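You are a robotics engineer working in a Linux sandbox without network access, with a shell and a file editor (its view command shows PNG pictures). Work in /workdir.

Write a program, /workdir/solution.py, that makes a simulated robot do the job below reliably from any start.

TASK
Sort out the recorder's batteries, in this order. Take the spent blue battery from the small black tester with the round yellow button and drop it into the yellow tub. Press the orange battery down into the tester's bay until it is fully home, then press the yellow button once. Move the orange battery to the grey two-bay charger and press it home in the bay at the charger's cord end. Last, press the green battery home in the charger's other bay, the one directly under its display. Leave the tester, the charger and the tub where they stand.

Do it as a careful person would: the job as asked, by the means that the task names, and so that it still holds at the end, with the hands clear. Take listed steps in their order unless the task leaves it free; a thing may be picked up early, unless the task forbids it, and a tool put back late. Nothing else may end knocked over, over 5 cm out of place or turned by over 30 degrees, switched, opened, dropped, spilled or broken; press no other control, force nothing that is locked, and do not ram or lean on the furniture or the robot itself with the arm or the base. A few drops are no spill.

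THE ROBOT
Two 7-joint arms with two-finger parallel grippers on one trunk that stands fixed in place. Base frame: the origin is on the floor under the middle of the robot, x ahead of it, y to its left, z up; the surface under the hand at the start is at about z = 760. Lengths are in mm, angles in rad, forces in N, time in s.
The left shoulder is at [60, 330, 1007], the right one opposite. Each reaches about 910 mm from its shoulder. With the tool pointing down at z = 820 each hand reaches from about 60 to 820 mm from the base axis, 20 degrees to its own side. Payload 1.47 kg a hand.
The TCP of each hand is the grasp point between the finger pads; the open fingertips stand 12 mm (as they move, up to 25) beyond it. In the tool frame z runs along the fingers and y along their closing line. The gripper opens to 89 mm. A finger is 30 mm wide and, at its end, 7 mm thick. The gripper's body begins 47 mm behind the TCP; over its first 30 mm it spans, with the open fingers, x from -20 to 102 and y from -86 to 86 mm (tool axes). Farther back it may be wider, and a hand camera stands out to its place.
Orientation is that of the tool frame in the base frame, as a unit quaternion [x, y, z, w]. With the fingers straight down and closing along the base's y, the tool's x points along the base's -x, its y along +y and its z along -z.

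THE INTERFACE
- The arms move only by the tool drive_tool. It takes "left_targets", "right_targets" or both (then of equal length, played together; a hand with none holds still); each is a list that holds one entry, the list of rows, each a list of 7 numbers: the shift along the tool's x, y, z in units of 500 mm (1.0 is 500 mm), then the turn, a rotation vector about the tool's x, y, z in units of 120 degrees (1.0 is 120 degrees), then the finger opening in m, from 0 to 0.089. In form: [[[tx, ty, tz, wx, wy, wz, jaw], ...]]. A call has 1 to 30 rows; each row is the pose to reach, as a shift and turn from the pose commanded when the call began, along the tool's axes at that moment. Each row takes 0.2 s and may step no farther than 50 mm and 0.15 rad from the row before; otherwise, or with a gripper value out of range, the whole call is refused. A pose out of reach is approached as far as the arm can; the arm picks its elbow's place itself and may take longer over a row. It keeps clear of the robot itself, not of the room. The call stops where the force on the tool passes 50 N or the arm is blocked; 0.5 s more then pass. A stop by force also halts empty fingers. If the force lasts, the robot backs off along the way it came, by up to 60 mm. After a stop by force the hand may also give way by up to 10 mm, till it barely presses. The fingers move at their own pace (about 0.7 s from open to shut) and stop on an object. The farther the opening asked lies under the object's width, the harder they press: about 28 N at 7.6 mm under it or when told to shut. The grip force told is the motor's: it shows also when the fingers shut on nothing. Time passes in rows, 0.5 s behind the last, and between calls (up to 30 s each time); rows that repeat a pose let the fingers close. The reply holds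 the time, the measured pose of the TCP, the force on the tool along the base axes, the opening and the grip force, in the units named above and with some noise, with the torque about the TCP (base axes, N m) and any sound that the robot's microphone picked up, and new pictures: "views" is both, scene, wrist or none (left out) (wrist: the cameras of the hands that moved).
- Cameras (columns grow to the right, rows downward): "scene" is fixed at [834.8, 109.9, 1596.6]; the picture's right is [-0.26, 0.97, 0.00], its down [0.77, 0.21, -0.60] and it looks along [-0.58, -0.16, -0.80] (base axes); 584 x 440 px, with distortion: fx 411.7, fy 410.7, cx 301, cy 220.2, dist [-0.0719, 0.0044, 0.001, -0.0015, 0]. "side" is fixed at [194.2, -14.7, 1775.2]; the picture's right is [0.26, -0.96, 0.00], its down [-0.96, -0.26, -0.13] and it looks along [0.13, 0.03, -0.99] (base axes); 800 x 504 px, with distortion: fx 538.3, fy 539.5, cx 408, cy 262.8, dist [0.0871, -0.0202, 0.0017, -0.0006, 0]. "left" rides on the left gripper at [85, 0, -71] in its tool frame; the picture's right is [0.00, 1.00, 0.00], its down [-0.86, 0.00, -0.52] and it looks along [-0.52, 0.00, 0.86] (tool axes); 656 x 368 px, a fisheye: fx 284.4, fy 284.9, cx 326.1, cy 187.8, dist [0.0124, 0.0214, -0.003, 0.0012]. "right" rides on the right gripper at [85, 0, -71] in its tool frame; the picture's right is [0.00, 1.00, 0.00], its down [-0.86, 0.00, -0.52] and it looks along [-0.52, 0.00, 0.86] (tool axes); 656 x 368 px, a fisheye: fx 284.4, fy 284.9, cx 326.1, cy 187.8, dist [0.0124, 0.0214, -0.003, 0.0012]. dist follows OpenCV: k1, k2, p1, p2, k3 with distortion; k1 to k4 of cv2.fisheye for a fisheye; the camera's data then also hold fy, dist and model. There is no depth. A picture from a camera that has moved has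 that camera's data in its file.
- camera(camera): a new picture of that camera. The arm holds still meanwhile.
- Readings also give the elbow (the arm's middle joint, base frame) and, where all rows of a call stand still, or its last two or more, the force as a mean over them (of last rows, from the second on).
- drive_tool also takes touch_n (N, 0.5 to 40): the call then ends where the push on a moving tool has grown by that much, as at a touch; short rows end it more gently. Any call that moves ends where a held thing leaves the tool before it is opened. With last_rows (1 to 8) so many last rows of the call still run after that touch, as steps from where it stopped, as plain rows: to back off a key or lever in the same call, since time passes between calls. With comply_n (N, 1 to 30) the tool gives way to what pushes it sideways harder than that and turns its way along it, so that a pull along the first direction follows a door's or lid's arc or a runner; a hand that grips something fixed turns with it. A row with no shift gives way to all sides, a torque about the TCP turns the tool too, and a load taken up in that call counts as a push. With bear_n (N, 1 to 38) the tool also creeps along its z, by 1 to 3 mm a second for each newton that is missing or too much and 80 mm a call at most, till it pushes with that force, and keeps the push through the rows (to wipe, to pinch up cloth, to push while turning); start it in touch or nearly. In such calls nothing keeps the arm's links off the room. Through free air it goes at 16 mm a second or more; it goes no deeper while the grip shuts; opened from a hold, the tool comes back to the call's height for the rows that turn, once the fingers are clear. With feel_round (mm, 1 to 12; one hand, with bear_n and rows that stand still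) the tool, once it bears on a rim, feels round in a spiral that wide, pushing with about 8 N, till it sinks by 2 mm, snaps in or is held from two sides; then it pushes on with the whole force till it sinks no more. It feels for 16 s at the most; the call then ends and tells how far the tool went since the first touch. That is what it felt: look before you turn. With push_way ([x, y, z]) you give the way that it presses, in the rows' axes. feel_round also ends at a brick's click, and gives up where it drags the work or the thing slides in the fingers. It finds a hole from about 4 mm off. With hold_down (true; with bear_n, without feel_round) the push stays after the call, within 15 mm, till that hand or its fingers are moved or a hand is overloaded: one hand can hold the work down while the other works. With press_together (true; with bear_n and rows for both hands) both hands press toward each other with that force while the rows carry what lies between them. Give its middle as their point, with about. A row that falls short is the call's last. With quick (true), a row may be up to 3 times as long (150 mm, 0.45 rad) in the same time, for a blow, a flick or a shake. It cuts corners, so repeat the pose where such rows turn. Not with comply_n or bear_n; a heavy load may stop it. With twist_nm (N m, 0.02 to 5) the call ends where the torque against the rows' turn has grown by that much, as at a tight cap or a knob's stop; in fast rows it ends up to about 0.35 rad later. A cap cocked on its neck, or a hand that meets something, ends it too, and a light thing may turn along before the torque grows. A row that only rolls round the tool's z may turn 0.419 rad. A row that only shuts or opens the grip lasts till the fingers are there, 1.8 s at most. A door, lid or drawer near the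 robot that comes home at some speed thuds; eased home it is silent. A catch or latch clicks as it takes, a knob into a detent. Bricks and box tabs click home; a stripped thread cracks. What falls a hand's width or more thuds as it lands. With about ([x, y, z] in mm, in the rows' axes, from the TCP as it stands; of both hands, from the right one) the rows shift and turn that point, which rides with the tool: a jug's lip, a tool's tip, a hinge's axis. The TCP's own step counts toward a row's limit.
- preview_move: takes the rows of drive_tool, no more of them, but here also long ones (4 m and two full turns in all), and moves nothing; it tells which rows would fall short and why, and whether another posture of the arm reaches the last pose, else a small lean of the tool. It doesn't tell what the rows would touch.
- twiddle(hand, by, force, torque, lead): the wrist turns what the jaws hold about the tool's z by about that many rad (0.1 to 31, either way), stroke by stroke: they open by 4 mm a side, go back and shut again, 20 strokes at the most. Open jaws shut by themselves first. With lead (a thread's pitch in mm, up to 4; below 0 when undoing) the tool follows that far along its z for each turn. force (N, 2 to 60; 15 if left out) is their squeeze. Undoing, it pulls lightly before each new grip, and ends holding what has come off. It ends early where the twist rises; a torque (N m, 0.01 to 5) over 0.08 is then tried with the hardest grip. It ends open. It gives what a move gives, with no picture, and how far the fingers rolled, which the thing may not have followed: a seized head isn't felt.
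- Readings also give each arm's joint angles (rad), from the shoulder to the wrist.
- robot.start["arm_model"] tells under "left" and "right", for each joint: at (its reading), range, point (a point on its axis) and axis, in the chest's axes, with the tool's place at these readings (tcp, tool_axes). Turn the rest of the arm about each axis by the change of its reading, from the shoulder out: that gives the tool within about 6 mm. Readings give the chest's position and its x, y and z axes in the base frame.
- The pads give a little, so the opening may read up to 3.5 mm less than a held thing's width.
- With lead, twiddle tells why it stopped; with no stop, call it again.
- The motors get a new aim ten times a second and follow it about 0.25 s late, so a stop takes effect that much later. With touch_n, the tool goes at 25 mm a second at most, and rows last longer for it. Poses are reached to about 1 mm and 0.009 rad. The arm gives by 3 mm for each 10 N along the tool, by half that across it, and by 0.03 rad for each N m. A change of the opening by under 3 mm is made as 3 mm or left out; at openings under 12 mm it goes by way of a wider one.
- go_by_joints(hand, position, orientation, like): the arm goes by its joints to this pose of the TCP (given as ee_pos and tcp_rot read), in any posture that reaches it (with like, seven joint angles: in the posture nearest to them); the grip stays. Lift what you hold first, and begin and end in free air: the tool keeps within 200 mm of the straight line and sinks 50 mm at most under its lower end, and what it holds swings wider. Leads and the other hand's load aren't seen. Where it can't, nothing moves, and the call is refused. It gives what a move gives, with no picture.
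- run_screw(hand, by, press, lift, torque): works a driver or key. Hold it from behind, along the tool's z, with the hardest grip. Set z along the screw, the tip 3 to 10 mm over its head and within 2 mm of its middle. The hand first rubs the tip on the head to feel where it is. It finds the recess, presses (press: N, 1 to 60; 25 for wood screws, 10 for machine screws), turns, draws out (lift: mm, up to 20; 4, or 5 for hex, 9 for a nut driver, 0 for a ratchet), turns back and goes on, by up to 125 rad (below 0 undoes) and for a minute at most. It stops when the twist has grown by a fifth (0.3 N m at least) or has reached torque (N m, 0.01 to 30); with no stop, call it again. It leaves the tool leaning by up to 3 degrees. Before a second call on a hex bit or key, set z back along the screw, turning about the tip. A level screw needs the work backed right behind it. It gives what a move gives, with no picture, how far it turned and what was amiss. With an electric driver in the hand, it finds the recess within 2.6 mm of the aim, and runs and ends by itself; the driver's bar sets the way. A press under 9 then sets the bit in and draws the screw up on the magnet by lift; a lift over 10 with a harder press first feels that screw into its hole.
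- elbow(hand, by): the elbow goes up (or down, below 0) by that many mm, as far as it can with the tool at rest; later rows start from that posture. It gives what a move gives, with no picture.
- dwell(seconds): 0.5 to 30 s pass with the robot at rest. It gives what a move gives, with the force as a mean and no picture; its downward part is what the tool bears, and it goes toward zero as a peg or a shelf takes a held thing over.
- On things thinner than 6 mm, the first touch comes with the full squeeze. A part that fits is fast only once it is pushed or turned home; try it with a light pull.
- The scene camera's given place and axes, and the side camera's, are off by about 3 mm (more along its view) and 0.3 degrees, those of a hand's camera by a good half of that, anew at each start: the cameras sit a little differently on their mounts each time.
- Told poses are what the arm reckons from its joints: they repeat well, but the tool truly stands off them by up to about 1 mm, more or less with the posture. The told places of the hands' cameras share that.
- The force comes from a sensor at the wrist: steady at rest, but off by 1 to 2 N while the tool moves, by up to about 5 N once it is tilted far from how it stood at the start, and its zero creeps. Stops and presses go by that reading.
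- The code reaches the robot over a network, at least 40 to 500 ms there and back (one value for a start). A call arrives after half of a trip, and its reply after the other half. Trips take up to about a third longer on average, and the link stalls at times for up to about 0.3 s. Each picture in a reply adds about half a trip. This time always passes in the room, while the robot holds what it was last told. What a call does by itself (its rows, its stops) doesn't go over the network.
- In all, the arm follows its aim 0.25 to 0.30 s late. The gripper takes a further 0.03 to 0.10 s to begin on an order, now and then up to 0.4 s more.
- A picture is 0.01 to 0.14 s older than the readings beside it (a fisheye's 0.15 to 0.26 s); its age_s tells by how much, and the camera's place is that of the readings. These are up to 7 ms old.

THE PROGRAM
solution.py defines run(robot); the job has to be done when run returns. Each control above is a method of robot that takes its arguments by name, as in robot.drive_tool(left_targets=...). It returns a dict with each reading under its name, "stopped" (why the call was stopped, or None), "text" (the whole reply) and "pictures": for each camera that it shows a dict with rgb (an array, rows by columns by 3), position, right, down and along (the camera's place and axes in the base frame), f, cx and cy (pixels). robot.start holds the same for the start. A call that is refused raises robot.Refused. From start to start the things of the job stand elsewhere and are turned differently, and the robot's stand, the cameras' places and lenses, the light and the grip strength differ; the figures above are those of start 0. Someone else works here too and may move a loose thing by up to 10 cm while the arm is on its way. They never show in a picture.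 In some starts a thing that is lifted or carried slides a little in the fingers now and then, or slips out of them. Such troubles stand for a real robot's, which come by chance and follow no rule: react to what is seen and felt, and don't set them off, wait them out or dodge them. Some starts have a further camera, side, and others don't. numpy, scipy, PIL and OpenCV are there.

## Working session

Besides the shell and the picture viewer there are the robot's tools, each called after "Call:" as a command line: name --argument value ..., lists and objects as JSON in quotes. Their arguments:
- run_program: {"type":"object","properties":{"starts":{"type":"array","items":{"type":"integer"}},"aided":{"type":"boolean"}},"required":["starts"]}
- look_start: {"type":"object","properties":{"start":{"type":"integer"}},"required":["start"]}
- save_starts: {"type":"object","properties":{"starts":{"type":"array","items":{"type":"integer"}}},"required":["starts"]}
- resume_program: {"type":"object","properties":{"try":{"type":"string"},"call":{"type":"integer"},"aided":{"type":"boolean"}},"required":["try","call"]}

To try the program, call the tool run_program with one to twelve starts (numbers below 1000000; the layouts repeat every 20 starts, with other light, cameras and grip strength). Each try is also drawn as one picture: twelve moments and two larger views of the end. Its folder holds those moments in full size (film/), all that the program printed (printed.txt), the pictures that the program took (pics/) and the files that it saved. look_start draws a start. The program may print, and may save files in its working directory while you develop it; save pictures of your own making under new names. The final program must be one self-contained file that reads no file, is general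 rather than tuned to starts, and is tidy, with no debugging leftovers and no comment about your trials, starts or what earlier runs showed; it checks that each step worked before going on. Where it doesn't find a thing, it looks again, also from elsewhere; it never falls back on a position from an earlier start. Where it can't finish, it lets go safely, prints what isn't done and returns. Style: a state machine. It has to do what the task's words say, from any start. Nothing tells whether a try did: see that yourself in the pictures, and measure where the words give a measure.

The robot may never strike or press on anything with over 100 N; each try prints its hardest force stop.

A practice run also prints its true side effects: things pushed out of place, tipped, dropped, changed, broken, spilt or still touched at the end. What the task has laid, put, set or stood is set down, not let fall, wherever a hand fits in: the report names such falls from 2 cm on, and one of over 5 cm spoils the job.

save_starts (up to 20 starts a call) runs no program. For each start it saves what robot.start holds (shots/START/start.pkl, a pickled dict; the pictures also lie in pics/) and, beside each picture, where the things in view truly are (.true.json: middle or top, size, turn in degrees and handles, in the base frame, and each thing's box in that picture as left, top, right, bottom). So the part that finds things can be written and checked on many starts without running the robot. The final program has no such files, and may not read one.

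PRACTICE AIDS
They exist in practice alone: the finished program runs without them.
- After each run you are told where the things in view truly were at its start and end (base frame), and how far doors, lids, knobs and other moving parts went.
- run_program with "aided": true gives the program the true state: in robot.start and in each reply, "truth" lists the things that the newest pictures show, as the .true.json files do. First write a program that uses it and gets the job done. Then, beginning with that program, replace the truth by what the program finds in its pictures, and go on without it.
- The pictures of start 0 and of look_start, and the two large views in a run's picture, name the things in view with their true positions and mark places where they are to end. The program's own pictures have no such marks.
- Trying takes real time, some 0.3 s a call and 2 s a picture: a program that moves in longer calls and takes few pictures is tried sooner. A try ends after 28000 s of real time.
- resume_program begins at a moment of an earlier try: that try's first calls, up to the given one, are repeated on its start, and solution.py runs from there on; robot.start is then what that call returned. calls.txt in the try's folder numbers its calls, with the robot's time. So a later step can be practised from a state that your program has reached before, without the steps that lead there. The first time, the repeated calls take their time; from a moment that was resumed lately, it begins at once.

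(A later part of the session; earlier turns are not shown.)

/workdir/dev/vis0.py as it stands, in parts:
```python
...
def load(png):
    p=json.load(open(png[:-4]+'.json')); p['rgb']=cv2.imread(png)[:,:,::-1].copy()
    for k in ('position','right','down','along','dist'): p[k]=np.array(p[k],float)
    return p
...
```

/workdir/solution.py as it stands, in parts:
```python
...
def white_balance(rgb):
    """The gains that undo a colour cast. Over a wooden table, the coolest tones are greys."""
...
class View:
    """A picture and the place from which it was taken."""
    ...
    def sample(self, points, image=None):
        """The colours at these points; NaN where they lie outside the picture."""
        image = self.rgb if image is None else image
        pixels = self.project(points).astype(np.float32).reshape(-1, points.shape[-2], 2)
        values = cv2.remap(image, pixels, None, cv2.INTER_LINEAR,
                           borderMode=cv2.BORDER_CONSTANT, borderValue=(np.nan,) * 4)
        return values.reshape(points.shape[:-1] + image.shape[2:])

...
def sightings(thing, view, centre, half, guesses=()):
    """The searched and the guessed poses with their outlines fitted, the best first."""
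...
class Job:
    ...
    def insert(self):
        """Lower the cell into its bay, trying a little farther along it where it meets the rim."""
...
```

View /workdir/runs/043_start108/film.png

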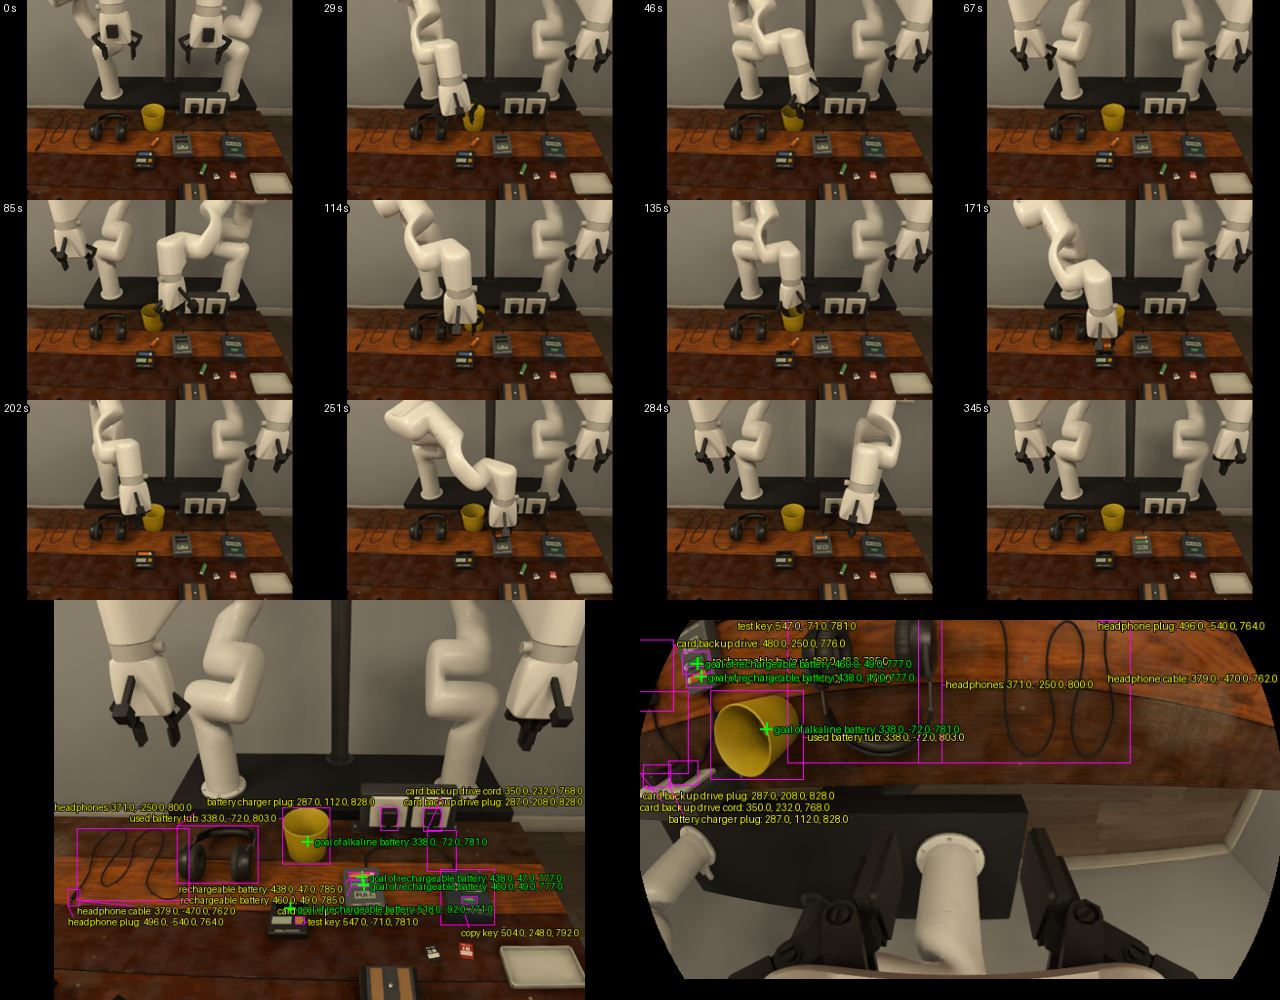

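Call:
run_program --starts '[110,111,112,113,114,115,116,117,118,119]'

```text
start 110: the program ran to its end; ended at 335 s after 183 calls; force stops 0; side effects: none; picture: runs/044_start110/film.png
truly, at the start (base frame, mm): alkaline battery middle [519.0, -140.0, 779.0], turned 90.0 degrees; used battery tub middle [313.0, -121.0, 803.0], turned -65.0 degrees; rechargeable battery middle [432.0, -81.0, 767.0], turned 42.0 degrees; tester bay top [519.0, -140.0, 771.0], turned 90.0 degrees; test key middle [549.0, -119.0, 781.0], slid to -0.0 (shut 0.0, open 1.0); rear charger bay top [437.0, -2.0, 777.0], turned 94.0 degrees; rechargeable battery middle [492.0, 115.0, 767.0], turned 171.0 degrees; front charger bay top [459.0, 0.0, 777.0], turned 94.0 degrees; battery charger plug middle [287.0, 62.0, 828.0], turned 90.0 degrees; card backup drive plug middle [287.0, 158.0, 828.0], turned 90.0 degrees; battery charger cord middle [344.0, 31.0, 768.0]; card backup drive cord middle [350.0, 182.0, 768.0]; copy key middle [504.0, 198.0, 792.0], slid to -0.0 (shut 0.0, open 1.0); card backup drive middle [480.0, 200.0, 776.0], turned 85.0 degrees; battery charger middle [465.0, 0.0, 773.0], turned 94.0 degrees; headphones middle [371.0, -300.0, 800.0], turned 90.0 degrees
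truly, at the end (base frame, mm): alkaline battery middle [311.0, -123.0, 771.0], turned 131.0 degrees; used battery tub middle [313.0, -121.0, 803.0], turned -65.0 degrees; rechargeable battery middle [438.0, -3.0, 785.0], turned 94.0 degrees; tester bay top [517.0, -139.0, 771.0], turned 90.0 degrees; test key middle [547.0, -118.0, 781.0], slid to -0.0 (shut 0.0, open 1.0); rear charger bay top [437.0, -2.0, 777.0], turned 94.0 degrees; rechargeable battery middle [460.0, -1.0, 785.0], turned 94.0 degrees; front charger bay top [459.0, 0.0, 777.0], turned 94.0 degrees; headphones middle [371.0, -300.0, 800.0], turned 90.0 degrees; card backup drive plug middle [287.0, 158.0, 828.0], turned 90.0 degrees; card backup drive cord middle [350.0, 182.0, 768.0]; headphone cable middle [379.0, -520.0, 762.0]; copy key middle [504.0, 198.0, 792.0], slid to -0.0 (shut 0.0, open 1.0); card backup drive middle [480.0, 200.0, 776.0], turned 85.0 degrees; battery charger plug middle [287.0, 62.0, 828.0], turned 90.0 degrees; headphone plug middle [496.0, -590.0, 764.0], turned 90.0 degrees
truly, parts that move: test key slides from 0 (shut) to 1 (open) mm: -0 at the start, -0 to 0.8 on the way, -0 at the end; copy key slides from 0 (shut) to 1 (open) mm: -0 at the start, -0 to -0 on the way, -0 at the end
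The job is done.

start 111: the program ran to its end; ended at 346 s after 181 calls; force stops 0; side effects: none; picture: runs/044_start111/film.png
truly, at the start (base frame, mm): alkaline battery middle [519.0, -140.0, 779.0], turned 90.0 degrees; used battery tub middle [287.0, -161.0, 803.0], turned 91.0 degrees; rechargeable battery middle [394.0, -139.0, 767.0], turned 102.0 degrees; tester bay top [519.0, -140.0, 771.0], turned 90.0 degrees; test key middle [549.0, -119.0, 781.0], slid to -0.0 (shut 0.0, open 1.0); rear charger bay top [437.0, -2.0, 777.0], turned 94.0 degrees; rechargeable battery middle [548.0, 120.0, 767.0], turned 21.0 degrees; front charger bay top [459.0, 0.0, 777.0], turned 94.0 degrees; battery charger plug middle [287.0, 62.0, 828.0], turned 90.0 degrees; card backup drive plug middle [287.0, 158.0, 828.0], turned 90.0 degrees; battery charger cord middle [344.0, 31.0, 768.0]; headphones middle [371.0, -300.0, 800.0], turned 90.0 degrees; card backup drive cord middle [350.0, 182.0, 768.0]; battery charger middle [465.0, 0.0, 773.0], turned 94.0 degrees; copy key middle [504.0, 198.0, 792.0], slid to -0.0 (shut 0.0, open 1.0); card backup drive middle [480.0, 200.0, 776.0], turned 85.0 degrees
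truly, at the end (base frame, mm): alkaline battery middle [291.0, -166.0, 771.0], turned 129.0 degrees; used battery tub middle [287.0, -161.0, 803.0], turned 91.0 degrees; rechargeable battery middle [438.0, -2.0, 785.0], turned 95.0 degrees; tester bay top [520.0, -140.0, 771.0], turned 91.0 degrees; test key middle [549.0, -118.0, 781.0], slid to -0.0 (shut 0.0, open 1.0); rear charger bay top [438.0, -2.0, 777.0], turned 94.0 degrees; rechargeable battery middle [459.0, 0.0, 785.0], turned 94.0 degrees; front charger bay top [460.0, 0.0, 777.0], turned 94.0 degrees; headphones middle [371.0, -300.0, 800.0], turned 90.0 degrees; card backup drive plug middle [287.0, 158.0, 828.0], turned 90.0 degrees; card backup drive cord middle [350.0, 182.0, 768.0]; headphone cable middle [379.0, -519.0, 762.0]; copy key middle [504.0, 198.0, 792.0], slid to -0.0 (shut 0.0, open 1.0); card backup drive middle [480.0, 200.0, 776.0], turned 85.0 degrees; battery charger plug middle [287.0, 62.0, 828.0], turned 90.0 degrees; headphone plug middle [496.0, -590.0, 764.0], turned 90.0 degrees
truly, parts that move: test key slides from 0 (shut) to 1 (open) mm: -0 at the start, -0 to 1.1 on the way, -0 at the end; copy key slides from 0 (shut) to 1 (open) mm: -0 at the start, -0 to -0 on the way, -0 at the end
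The job is done.

start 112: the program ran to its end; ended at 352 s after 201 calls; force stops 0; side effects: none; picture: runs/044_start112/film.png
truly, at the start (base frame, mm): alkaline battery middle [519.0, -140.0, 779.0], turned 90.0 degrees; used battery tub middle [329.0, -82.0, 803.0], turned -72.0 degrees; rechargeable battery middle [450.0, -133.0, 767.0], turned -125.0 degrees; tester bay top [519.0, -140.0, 771.0], turned 90.0 degrees; test key middle [549.0, -119.0, 781.0], slid to -0.0 (shut 0.0, open 1.0); rear charger bay top [437.0, -2.0, 777.0], turned 94.0 degrees; rechargeable battery middle [569.0, 56.0, 767.0], turned -44.0 degrees; front charger bay top [459.0, 0.0, 777.0], turned 94.0 degrees; headphones middle [371.0, -300.0, 800.0], turned 90.0 degrees; battery charger plug middle [287.0, 62.0, 828.0], turned 90.0 degrees; card backup drive plug middle [287.0, 158.0, 828.0], turned 90.0 degrees; battery charger cord middle [344.0, 31.0, 768.0]; battery charger middle [465.0, 0.0, 773.0], turned 94.0 degrees; battery tester middle [540.0, -140.0, 770.0], turned 90.0 degrees; copy key middle [504.0, 198.0, 792.0], slid to -0.0 (shut 0.0, open 1.0); card backup drive cord middle [350.0, 182.0, 768.0]
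truly, at the end (base frame, mm): alkaline battery middle [328.0, -82.0, 771.0], turned 131.0 degrees; used battery tub middle [329.0, -82.0, 803.0], turned -72.0 degrees; rechargeable battery middle [439.0, -2.0, 785.0], turned 95.0 degrees; tester bay top [518.0, -138.0, 771.0], turned 91.0 degrees; test key middle [548.0, -116.0, 781.0], slid to -0.0 (shut 0.0, open 1.0); rear charger bay top [439.0, -2.0, 777.0], turned 94.0 degrees; rechargeable battery middle [461.0, -1.0, 785.0], turned 94.0 degrees; front charger bay top [461.0, -1.0, 777.0], turned 94.0 degrees; headphones middle [371.0, -300.0, 800.0], turned 90.0 degrees; card backup drive plug middle [287.0, 158.0, 828.0], turned 90.0 degrees; card backup drive cord middle [350.0, 182.0, 768.0]; headphone cable middle [379.0, -519.0, 762.0]; copy key middle [504.0, 198.0, 792.0], slid to -0.0 (shut 0.0, open 1.0); card backup drive middle [480.0, 200.0, 776.0], turned 85.0 degrees; battery charger plug middle [287.0, 62.0, 828.0], turned 90.0 degrees; headphone plug middle [496.0, -590.0, 764.0], turned 90.0 degrees
truly, parts that move: test key slides from 0 (shut) to 1 (open) mm: -0 at the start, -0 to 1.2 on the way, -0 at the end; copy key slides from 0 (shut) to 1 (open) mm: -0 at the start, -0 to -0 on the way, -0 at the end
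The job is done.

start 113: the program ran to its end; ended at 326 s after 184 calls; force stops 0; side effects: none; picture: runs/044_start113/film.png
truly, at the start (base frame, mm): alkaline battery middle [469.0, -190.0, 779.0], turned 90.0 degrees; used battery tub middle [232.0, -146.0, 803.0], turned 76.0 degrees; rechargeable battery middle [349.0, -170.0, 767.0], turned 133.0 degrees; tester bay top [469.0, -190.0, 771.0], turned 90.0 degrees; test key middle [499.0, -169.0, 781.0], slid to -0.0 (shut 0.0, open 1.0); rear charger bay top [387.0, -52.0, 777.0], turned 94.0 degrees; rechargeable battery middle [467.0, 64.0, 767.0], turned -123.0 degrees; front charger bay top [409.0, -50.0, 777.0], turned 94.0 degrees; card backup drive plug middle [237.0, 108.0, 828.0], turned 90.0 degrees; battery charger plug middle [237.0, 12.0, 828.0], turned 90.0 degrees; copy key middle [454.0, 148.0, 792.0], slid to -0.0 (shut 0.0, open 1.0); headphones middle [321.0, -350.0, 800.0], turned 90.0 degrees; card backup drive middle [430.0, 150.0, 776.0], turned 85.0 degrees; battery charger middle [415.0, -50.0, 773.0], turned 94.0 degrees; card backup drive cord middle [300.0, 132.0, 768.0]; battery charger cord middle [294.0, -19.0, 768.0]
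truly, at the end (base frame, mm): alkaline battery middle [231.0, -144.0, 771.0], turned 130.0 degrees; used battery tub middle [232.0, -146.0, 803.0], turned 76.0 degrees; rechargeable battery middle [387.0, -51.0, 785.0], turned 94.0 degrees; tester bay top [472.0, -187.0, 771.0], turned 90.0 degrees; test key middle [502.0, -166.0, 781.0], slid to -0.0 (shut 0.0, open 1.0); rear charger bay top [387.0, -51.0, 777.0], turned 94.0 degrees; rechargeable battery middle [409.0, -49.0, 785.0], turned 94.0 degrees; front charger bay top [409.0, -50.0, 777.0], turned 94.0 degrees; headphones middle [321.0, -350.0, 800.0], turned 90.0 degrees; card backup drive plug middle [237.0, 108.0, 828.0], turned 90.0 degrees; copy key middle [454.0, 148.0, 792.0], slid to -0.0 (shut 0.0, open 1.0); card backup drive middle [430.0, 150.0, 776.0], turned 85.0 degrees; card backup drive cord middle [300.0, 132.0, 768.0]; headphone cable middle [329.0, -569.0, 762.0]; battery tester middle [493.0, -187.0, 770.0], turned 90.0 degrees; battery tray middle [580.0, 250.0, 767.0], turned 90.0 degrees
truly, parts that move: test key slides from 0 (shut) to 1 (open) mm: -0 at the start, -0 to 0.7 on the way, -0 at the end; copy key slides from 0 (shut) to 1 (open) mm: -0 at the start, -0 to -0 on the way, -0 at the end; power switch slides from 0 (shut) to 9 (open) mm: 0 at the start, 0 to 0 on the way, 0 at the end
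The job is done.

start 114: the program ran to its end; ended at 306 s after 181 calls; force stops 0; side effects: none; picture: runs/044_start114/film.png
truly, at the start (base frame, mm): alkaline battery middle [469.0, -190.0, 779.0], turned 90.0 degrees; used battery tub middle [284.0, -160.0, 803.0], turned 5.0 degrees; rechargeable battery middle [381.0, -224.0, 767.0], turned 13.0 degrees; tester bay top [469.0, -190.0, 771.0], turned 90.0 degrees; test key middle [499.0, -169.0, 781.0], slid to -0.0 (shut 0.0, open 1.0); rear charger bay top [387.0, -52.0, 777.0], turned 94.0 degrees; rechargeable battery middle [562.0, 2.0, 767.0], turned 103.0 degrees; front charger bay top [409.0, -50.0, 777.0], turned 94.0 degrees; headphones middle [321.0, -350.0, 800.0], turned 90.0 degrees; copy key middle [454.0, 148.0, 792.0], slid to -0.0 (shut 0.0, open 1.0); battery charger middle [415.0, -50.0, 773.0], turned 94.0 degrees; battery charger plug middle [237.0, 12.0, 828.0], turned 90.0 degrees; card backup drive middle [430.0, 150.0, 776.0], turned 85.0 degrees; memory card middle [549.0, 67.0, 761.0], turned 102.0 degrees; card backup drive plug middle [237.0, 108.0, 828.0], turned 90.0 degrees; memory card middle [544.0, 128.0, 761.0], turned 81.0 degrees
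truly, at the end (base frame, mm): alkaline battery middle [283.0, -161.0, 771.0], turned 129.0 degrees; used battery tub middle [284.0, -160.0, 803.0], turned 5.0 degrees; rechargeable battery middle [389.0, -51.0, 785.0], turned 94.0 degrees; tester bay top [469.0, -188.0, 771.0], turned 90.0 degrees; test key middle [499.0, -167.0, 781.0], slid to -0.0 (shut 0.0, open 1.0); rear charger bay top [388.0, -51.0, 777.0], turned 94.0 degrees; rechargeable battery middle [411.0, -49.0, 785.0], turned 94.0 degrees; front charger bay top [410.0, -49.0, 777.0], turned 94.0 degrees; headphones middle [321.0, -350.0, 800.0], turned 90.0 degrees; card backup drive plug middle [237.0, 108.0, 828.0], turned 90.0 degrees; copy key middle [454.0, 148.0, 792.0], slid to -0.0 (shut 0.0, open 1.0); card backup drive middle [430.0, 150.0, 776.0], turned 85.0 degrees; card backup drive cord middle [300.0, 132.0, 768.0]; battery tester middle [490.0, -188.0, 770.0], turned 90.0 degrees; headphone cable middle [329.0, -569.0, 762.0]; battery tray middle [580.0, 250.0, 767.0], turned 90.0 degrees
truly, parts that move: test key slides from 0 (shut) to 1 (open) mm: -0 at the start, -0 to 1 on the way, -0 at the end; copy key slides from 0 (shut) to 1 (open) mm: -0 at the start, -0 to -0 on the way, -0 at the end; power switch slides from 0 (shut) to 9 (open) mm: 0 at the start, 0 to 0 on the way, 0 at the end
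The job is done.

start 115: the program ran to its end; ended at 356 s after 181 calls; force stops 0; side effects: none; picture: runs/044_start115/film.png
truly, at the start (base frame, mm): alkaline battery middle [519.0, -140.0, 779.0], turned 90.0 degrees; used battery tub middle [279.0, -79.0, 803.0], turned -144.0 degrees; rechargeable battery middle [379.0, -71.0, 767.0], turned -65.0 degrees; tester bay top [519.0, -140.0, 771.0], turned 90.0 degrees; test key middle [549.0, -119.0, 781.0], slid to -0.0 (shut 0.0, open 1.0); rear charger bay top [437.0, -2.0, 777.0], turned 94.0 degrees; rechargeable battery middle [568.0, 60.0, 767.0], turned 7.0 degrees; front charger bay top [459.0, 0.0, 777.0], turned 94.0 degrees; battery charger plug middle [287.0, 62.0, 828.0], turned 90.0 degrees; card backup drive plug middle [287.0, 158.0, 828.0], turned 90.0 degrees; battery charger cord middle [344.0, 31.0, 768.0]; card backup drive cord middle [350.0, 182.0, 768.0]; copy key middle [504.0, 198.0, 792.0], slid to -0.0 (shut 0.0, open 1.0); battery charger middle [465.0, 0.0, 773.0], turned 94.0 degrees; card backup drive middle [480.0, 200.0, 776.0], turned 85.0 degrees; headphones middle [371.0, -300.0, 800.0], turned 90.0 degrees
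truly, at the end (base frame, mm): alkaline battery middle [283.0, -85.0, 771.0], turned 130.0 degrees; used battery tub middle [279.0, -79.0, 803.0], turned -144.0 degrees; rechargeable battery middle [437.0, -2.0, 785.0], turned 93.0 degrees; tester bay top [519.0, -141.0, 771.0], turned 91.0 degrees; test key middle [549.0, -119.0, 781.0], slid to -0.0 (shut 0.0, open 1.0); rear charger bay top [437.0, -2.0, 777.0], turned 94.0 degrees; rechargeable battery middle [460.0, 0.0, 785.0], turned 94.0 degrees; front charger bay top [459.0, -1.0, 777.0], turned 94.0 degrees; headphones middle [371.0, -300.0, 800.0], turned 90.0 degrees; card backup drive plug middle [287.0, 158.0, 828.0], turned 90.0 degrees; card backup drive cord middle [350.0, 182.0, 768.0]; headphone cable middle [379.0, -520.0, 762.0]; copy key middle [504.0, 198.0, 792.0], slid to -0.0 (shut 0.0, open 1.0); card backup drive middle [480.0, 200.0, 776.0], turned 85.0 degrees; battery charger plug middle [287.0, 62.0, 828.0], turned 90.0 degrees; headphone plug middle [496.0, -590.0, 764.0], turned 90.0 degrees
truly, parts that move: test key slides from 0 (shut) to 1 (open) mm: -0 at the start, -0 to 0.9 on the way, -0 at the end; copy key slides from 0 (shut) to 1 (open) mm: -0 at the start, -0 to -0 on the way, -0 at the end
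The job is done.

start 116: the program ran to its end; ended at 346 s after 182 calls; force stops 0; side effects: none; picture: runs/044_start116/film.png
truly, at the start (base frame, mm): alkaline battery middle [569.0, -140.0, 779.0], turned 90.0 degrees; used battery tub middle [339.0, -127.0, 803.0], turned -88.0 degrees; rechargeable battery middle [494.0, -155.0, 767.0], turned 4.0 degrees; tester bay top [569.0, -140.0, 771.0], turned 90.0 degrees; test key middle [599.0, -119.0, 781.0], slid to -0.0 (shut 0.0, open 1.0); rear charger bay top [487.0, -2.0, 777.0], turned 94.0 degrees; rechargeable battery middle [685.0, 178.0, 767.0], turned -48.0 degrees; front charger bay top [509.0, 0.0, 777.0], turned 94.0 degrees; headphones middle [421.0, -300.0, 800.0], turned 90.0 degrees; battery charger plug middle [337.0, 62.0, 828.0], turned 90.0 degrees; card backup drive plug middle [337.0, 158.0, 828.0], turned 90.0 degrees; battery charger cord middle [394.0, 31.0, 768.0]; battery tester middle [590.0, -140.0, 770.0], turned 90.0 degrees; card backup drive cord middle [400.0, 182.0, 768.0]; battery charger middle [515.0, 0.0, 773.0], turned 94.0 degrees; copy key middle [554.0, 198.0, 792.0], slid to -0.0 (shut 0.0, open 1.0)
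truly, at the end (base frame, mm): alkaline battery middle [342.0, -133.0, 771.0], turned 130.0 degrees; used battery tub middle [339.0, -126.0, 803.0], turned -88.0 degrees; rechargeable battery middle [489.0, -3.0, 785.0], turned 94.0 degrees; tester bay top [566.0, -140.0, 771.0], turned 91.0 degrees; test key middle [595.0, -119.0, 781.0], slid to -0.0 (shut 0.0, open 1.0); rear charger bay top [489.0, -3.0, 777.0], turned 94.0 degrees; rechargeable battery middle [511.0, -2.0, 785.0], turned 94.0 degrees; front charger bay top [511.0, -1.0, 777.0], turned 94.0 degrees; headphones middle [421.0, -300.0, 800.0], turned 90.0 degrees; card backup drive plug middle [337.0, 158.0, 828.0], turned 90.0 degrees; card backup drive cord middle [400.0, 182.0, 768.0]; headphone cable middle [429.0, -519.0, 762.0]; battery charger plug middle [337.0, 62.0, 828.0], turned 90.0 degrees; card backup drive middle [530.0, 200.0, 776.0], turned 85.0 degrees; copy key middle [554.0, 198.0, 792.0], slid to -0.0 (shut 0.0, open 1.0); headphone plug middle [546.0, -590.0, 764.0], turned 90.0 degrees
truly, parts that move: test key slides from 0 (shut) to 1 (open) mm: -0 at the start, -0 to 1.2 on the way, -0 at the end; copy key slides from 0 (shut) to 1 (open) mm: -0 at the start, -0 to -0 on the way, -0 at the end; desk stand clutch turns from 0 (shut) to 120 (open) degrees: 0 at the start, 0 to 0 on the way, 0 at the end; desk stand column slides from 0 (shut) to 65 (open) mm: -0 at the start, -0 to -0 on the way, -0 at the end
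The job is done.

start 117: the program ran to its end; ended at 372 s after 189 calls; force stops 0; side effects: none; picture: runs/044_start117/film.png
truly, at the start (base frame, mm): alkaline battery middle [519.0, -140.0, 779.0], turned 90.0 degrees; used battery tub middle [316.0, -135.0, 803.0], turned 155.0 degrees; rechargeable battery middle [441.0, -94.0, 767.0], turned -47.0 degrees; tester bay top [519.0, -140.0, 771.0], turned 90.0 degrees; test key middle [549.0, -119.0, 781.0], slid to -0.0 (shut 0.0, open 1.0); rear charger bay top [437.0, -2.0, 777.0], turned 94.0 degrees; rechargeable battery middle [565.0, 47.0, 767.0], turned -12.0 degrees; front charger bay top [459.0, 0.0, 777.0], turned 94.0 degrees; headphones middle [371.0, -300.0, 800.0], turned 90.0 degrees; card backup drive plug middle [287.0, 158.0, 828.0], turned 90.0 degrees; battery charger plug middle [287.0, 62.0, 828.0], turned 90.0 degrees; battery tester middle [540.0, -140.0, 770.0], turned 90.0 degrees; headphone cable middle [379.0, -519.0, 762.0]; card backup drive cord middle [350.0, 182.0, 768.0]; copy key middle [504.0, 198.0, 792.0], slid to -0.0 (shut 0.0, open 1.0); battery charger cord middle [344.0, 31.0, 768.0]
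truly, at the end (base frame, mm): alkaline battery middle [314.0, -136.0, 771.0], turned 130.0 degrees; used battery tub middle [316.0, -135.0, 803.0], turned 155.0 degrees; rechargeable battery middle [437.0, -2.0, 785.0], turned 94.0 degrees; tester bay top [518.0, -140.0, 771.0], turned 91.0 degrees; test key middle [548.0, -119.0, 781.0], slid to -0.0 (shut 0.0, open 1.0); rear charger bay top [437.0, -2.0, 777.0], turned 94.0 degrees; rechargeable battery middle [460.0, -1.0, 785.0], turned 94.0 degrees; front charger bay top [459.0, 0.0, 777.0], turned 94.0 degrees; headphones middle [371.0, -300.0, 800.0], turned 90.0 degrees; card backup drive plug middle [287.0, 158.0, 828.0], turned 90.0 degrees; card backup drive cord middle [350.0, 182.0, 768.0]; headphone cable middle [379.0, -519.0, 762.0]; copy key middle [504.0, 198.0, 792.0], slid to -0.0 (shut 0.0, open 1.0); card backup drive middle [480.0, 200.0, 776.0], turned 85.0 degrees; battery charger plug middle [287.0, 62.0, 828.0], turned 90.0 degrees; headphone plug middle [496.0, -590.0, 764.0], turned 90.0 degrees
truly, parts that move: test key slides from 0 (shut) to 1 (open) mm: -0 at the start, -0 to 1.2 on the way, -0 at the end; copy key slides from 0 (shut) to 1 (open) mm: -0 at the start, -0 to -0 on the way, -0 at the end; record key slides from 0 (shut) to 1 (open) mm: -0 at the start, -0 to -0 on the way, -0 at the end; power switch slides from 0 (shut) to 9 (open) mm: 0 at the start, 0 to 0 on the way, 0 at the end
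The job is done.

start 118: the program ran to its end; ended at 356 s after 192 calls; force stops 0; side effects: none; picture: runs/044_start118/film.png
truly, at the start (base frame, mm): alkaline battery middle [469.0, -90.0, 779.0], turned 90.0 degrees; used battery tub middle [276.0, -86.0, 803.0], turned 155.0 degrees; rechargeable battery middle [397.0, -92.0, 767.0], turned -55.0 degrees; tester bay top [469.0, -90.0, 771.0], turned 90.0 degrees; test key middle [499.0, -69.0, 781.0], slid to -0.0 (shut 0.0, open 1.0); rear charger bay top [387.0, 48.0, 777.0], turned 94.0 degrees; rechargeable battery middle [590.0, 230.0, 767.0], turned -74.0 degrees; front charger bay top [409.0, 50.0, 777.0], turned 94.0 degrees; battery charger plug middle [237.0, 112.0, 828.0], turned 90.0 degrees; card backup drive plug middle [237.0, 208.0, 828.0], turned 90.0 degrees; battery charger middle [415.0, 50.0, 773.0], turned 94.0 degrees; copy key middle [454.0, 248.0, 792.0], slid to -0.0 (shut 0.0, open 1.0); battery charger cord middle [294.0, 81.0, 768.0]; card backup drive middle [430.0, 250.0, 776.0], turned 85.0 degrees; card backup drive cord middle [300.0, 232.0, 768.0]; memory card middle [549.0, 167.0, 761.0], turned 102.0 degrees
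truly, at the end (base frame, mm): alkaline battery middle [273.0, -85.0, 771.0], turned 130.0 degrees; used battery tub middle [276.0, -86.0, 803.0], turned 155.0 degrees; rechargeable battery middle [388.0, 47.0, 785.0], turned 93.0 degrees; tester bay top [467.0, -90.0, 771.0], turned 90.0 degrees; test key middle [497.0, -68.0, 781.0], slid to -0.0 (shut 0.0, open 1.0); rear charger bay top [388.0, 47.0, 777.0], turned 94.0 degrees; rechargeable battery middle [410.0, 48.0, 785.0], turned 94.0 degrees; front charger bay top [410.0, 49.0, 777.0], turned 94.0 degrees; headphones middle [321.0, -250.0, 800.0], turned 90.0 degrees; card backup drive plug middle [237.0, 208.0, 828.0], turned 90.0 degrees; copy key middle [454.0, 248.0, 792.0], slid to -0.0 (shut 0.0, open 1.0); card backup drive cord middle [300.0, 232.0, 768.0]; card backup drive middle [430.0, 250.0, 776.0], turned 85.0 degrees; headphone cable middle [329.0, -469.0, 762.0]; battery charger plug middle [237.0, 112.0, 828.0], turned 90.0 degrees; headphone plug middle [446.0, -540.0, 764.0], turned 90.0 degrees
truly, parts that move: test key slides from 0 (shut) to 1 (open) mm: -0 at the start, -0 to 1.1 on the way, -0 at the end; copy key slides from 0 (shut) to 1 (open) mm: -0 at the start, -0 to -0 on the way, -0 at the end
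The job is done.

start 119: the program ran to its end; ended at 402 s after 181 calls; force stops 0; side effects: none; picture: runs/044_start119/film.png
truly, at the start (base frame, mm): alkaline battery middle [519.0, -140.0, 779.0], turned 90.0 degrees; used battery tub middle [273.0, -77.0, 803.0], turned -76.0 degrees; rechargeable battery middle [327.0, -170.0, 767.0], turned -169.0 degrees; tester bay top [519.0, -140.0, 771.0], turned 90.0 degrees; test key middle [549.0, -119.0, 781.0], slid to -0.0 (shut 0.0, open 1.0); rear charger bay top [437.0, -2.0, 777.0], turned 94.0 degrees; rechargeable battery middle [594.0, 29.0, 767.0], turned 1.0 degrees; front charger bay top [459.0, 0.0, 777.0], turned 94.0 degrees; battery charger plug middle [287.0, 62.0, 828.0], turned 90.0 degrees; card backup drive plug middle [287.0, 158.0, 828.0], turned 90.0 degrees; battery charger cord middle [344.0, 31.0, 768.0]; battery charger middle [465.0, 0.0, 773.0], turned 94.0 degrees; copy key middle [504.0, 198.0, 792.0], slid to -0.0 (shut 0.0, open 1.0); card backup drive cord middle [350.0, 182.0, 768.0]; headphones middle [371.0, -300.0, 800.0], turned 90.0 degrees; card backup drive middle [480.0, 200.0, 776.0], turned 85.0 degrees
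truly, at the end (base frame, mm): alkaline battery middle [269.0, -74.0, 771.0], turned 129.0 degrees; used battery tub middle [273.0, -77.0, 803.0], turned -76.0 degrees; rechargeable battery middle [438.0, -1.0, 785.0], turned 93.0 degrees; tester bay top [519.0, -136.0, 771.0], turned 90.0 degrees; test key middle [549.0, -116.0, 781.0], slid to -0.0 (shut 0.0, open 1.0); rear charger bay top [438.0, -1.0, 777.0], turned 94.0 degrees; rechargeable battery middle [460.0, 0.0, 785.0], turned 94.0 degrees; front charger bay top [460.0, 0.0, 777.0], turned 94.0 degrees; headphones middle [371.0, -300.0, 800.0], turned 90.0 degrees; card backup drive plug middle [287.0, 158.0, 828.0], turned 90.0 degrees; card backup drive cord middle [350.0, 182.0, 768.0]; headphone cable middle [379.0, -520.0, 762.0]; copy key middle [504.0, 198.0, 792.0], slid to -0.0 (shut 0.0, open 1.0); card backup drive middle [480.0, 200.0, 776.0], turned 85.0 degrees; battery charger plug middle [287.0, 62.0, 828.0], turned 90.0 degrees; headphone plug middle [496.0, -590.0, 764.0], turned 90.0 degrees
truly, parts that move: test key slides from 0 (shut) to 1 (open) mm: -0 at the start, -0 to 1 on the way, -0 at the end; copy key slides from 0 (shut) to 1 (open) mm: -0 at the start, -0 to -0 on the way, -0 at the end
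The job is done.
```

```bash
cd /workdir && md5sum solution.py dev/solution_final_candidate.py && tail -4 solution.py && ls runs/044_start119 runs/044_start119/film && ls runs/044_start119/pics | tail -8 && for d in runs/043_* runs/044_*; do echo "$d: $(cat $d/printed.txt | tr '\n' '|')"; done; head -5 runs/044_start119/calls.txt
```

```text
2decaaaca4555e4650bc0707255caeda  solution.py
2decaaaca4555e4650bc0707255caeda  dev/solution_final_candidate.py


def run(robot):
    Job(robot).run()
runs/044_start119:
calls.txt
film
film.png
pics
printed.txt
solution.py

runs/044_start119/film:
00_0s.png
01_30s.png
02_55s.png
03_73s.png
04_97s.png
05_122s.png
06_155s.png
07_190s.png
08_239s.png
09_274s.png
10_328s.png
11_402s.png
188_right.json
188_right.png
197_right.json
197_right.png
208_right.json
208_right.png
217_right.json
217_right.png
runs/043_start100: The job is done.|
runs/043_start101: The job is done.|
runs/043_start102: The job is done.|
runs/043_start103: The job is done.|
runs/043_start104: The job is done.|
runs/043_start105: The job is done.|
runs/043_start106: The job is done.|
runs/043_start107: The job is done.|
runs/043_start108: The job is done.|
runs/043_start109: The job is done.|
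runs/044_start110: The job is done.|
runs/044_start111: The job is done.|
runs/044_start112: The job is done.|
runs/044_start113: The job is done.|
runs/044_start114: The job is done.|
runs/044_start115: The job is done.|
runs/044_start116: The job is done.|
runs/044_start117: The job is done.|
runs/044_start118: The job is done.|
runs/044_start119: The job is done.|
1 3.7 s go_by_joints
2 7.5 s go_by_joints
3 15.5 s drive_tool
4 16.9 s dwell
5 17.4 s camera
```

```bash
cd /workdir && python - <<'E'
import glob, json, sys, numpy as np, cv2
from PIL import Image
sys.path.insert(0,'/workdir')
import solution as S
tiles=[]
for d in sorted(glob.glob('runs/043_*')+glob.glob('runs/044_*')):
    p=sorted(glob.glob(d+'/pics/*.png'))[-1]
    j=json.load(open(p[:-4]+'.json'))
    if not tiles: print(j.keys())
    j['rgb']=np.array(Image.open(p).convert('RGB'))
    for k in ('position','right','down','along'): j[k]=np.array(j[k],float)
    v=S.View(j,S.white_balance(j['rgb']))
    s=S.sightings(S.CHARGER,v,S.MIDDLE,250)[0]
    c=s.pose
    xs,ys=np.meshgrid(c[0]+np.arange(-85,65,0.6),c[1]+np.arange(-70,70,0.6),indexing='ij')
    im=np.nan_to_num(v.sample(np.stack([xs,ys,np.full_like(xs,787.)],-1)))
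    im=np.clip(im*200/np.percentile(im,99),0,255).astype(np.uint8).copy()
    cv2.putText(im,d[-3:],(4,18),0,0.6,(255,255,0),2)
    tiles.append(im[:250,:233])
Image.fromarray(np.vstack([np.hstack(tiles[k:k+5]) for k in range(0,20,5)])).save('dev/final_chargers.png')
E
rm -rf __pycache__
```

```text
dict_keys(['position', 'right', 'down', 'along', 'f', 'cx', 'cy', 'fy', 'dist', 'model', 'age_s'])
```

View /workdir/dev/final_chargers.png

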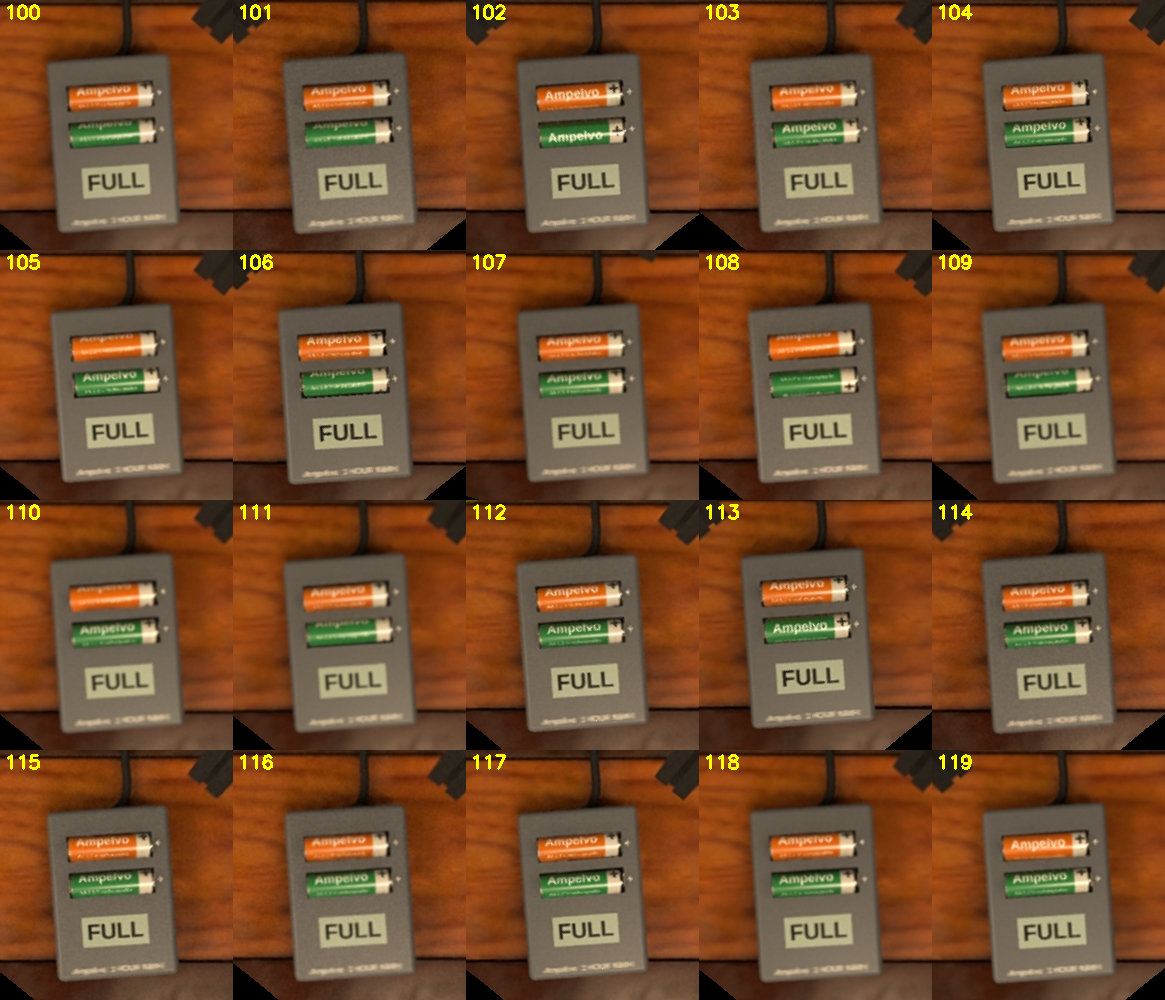

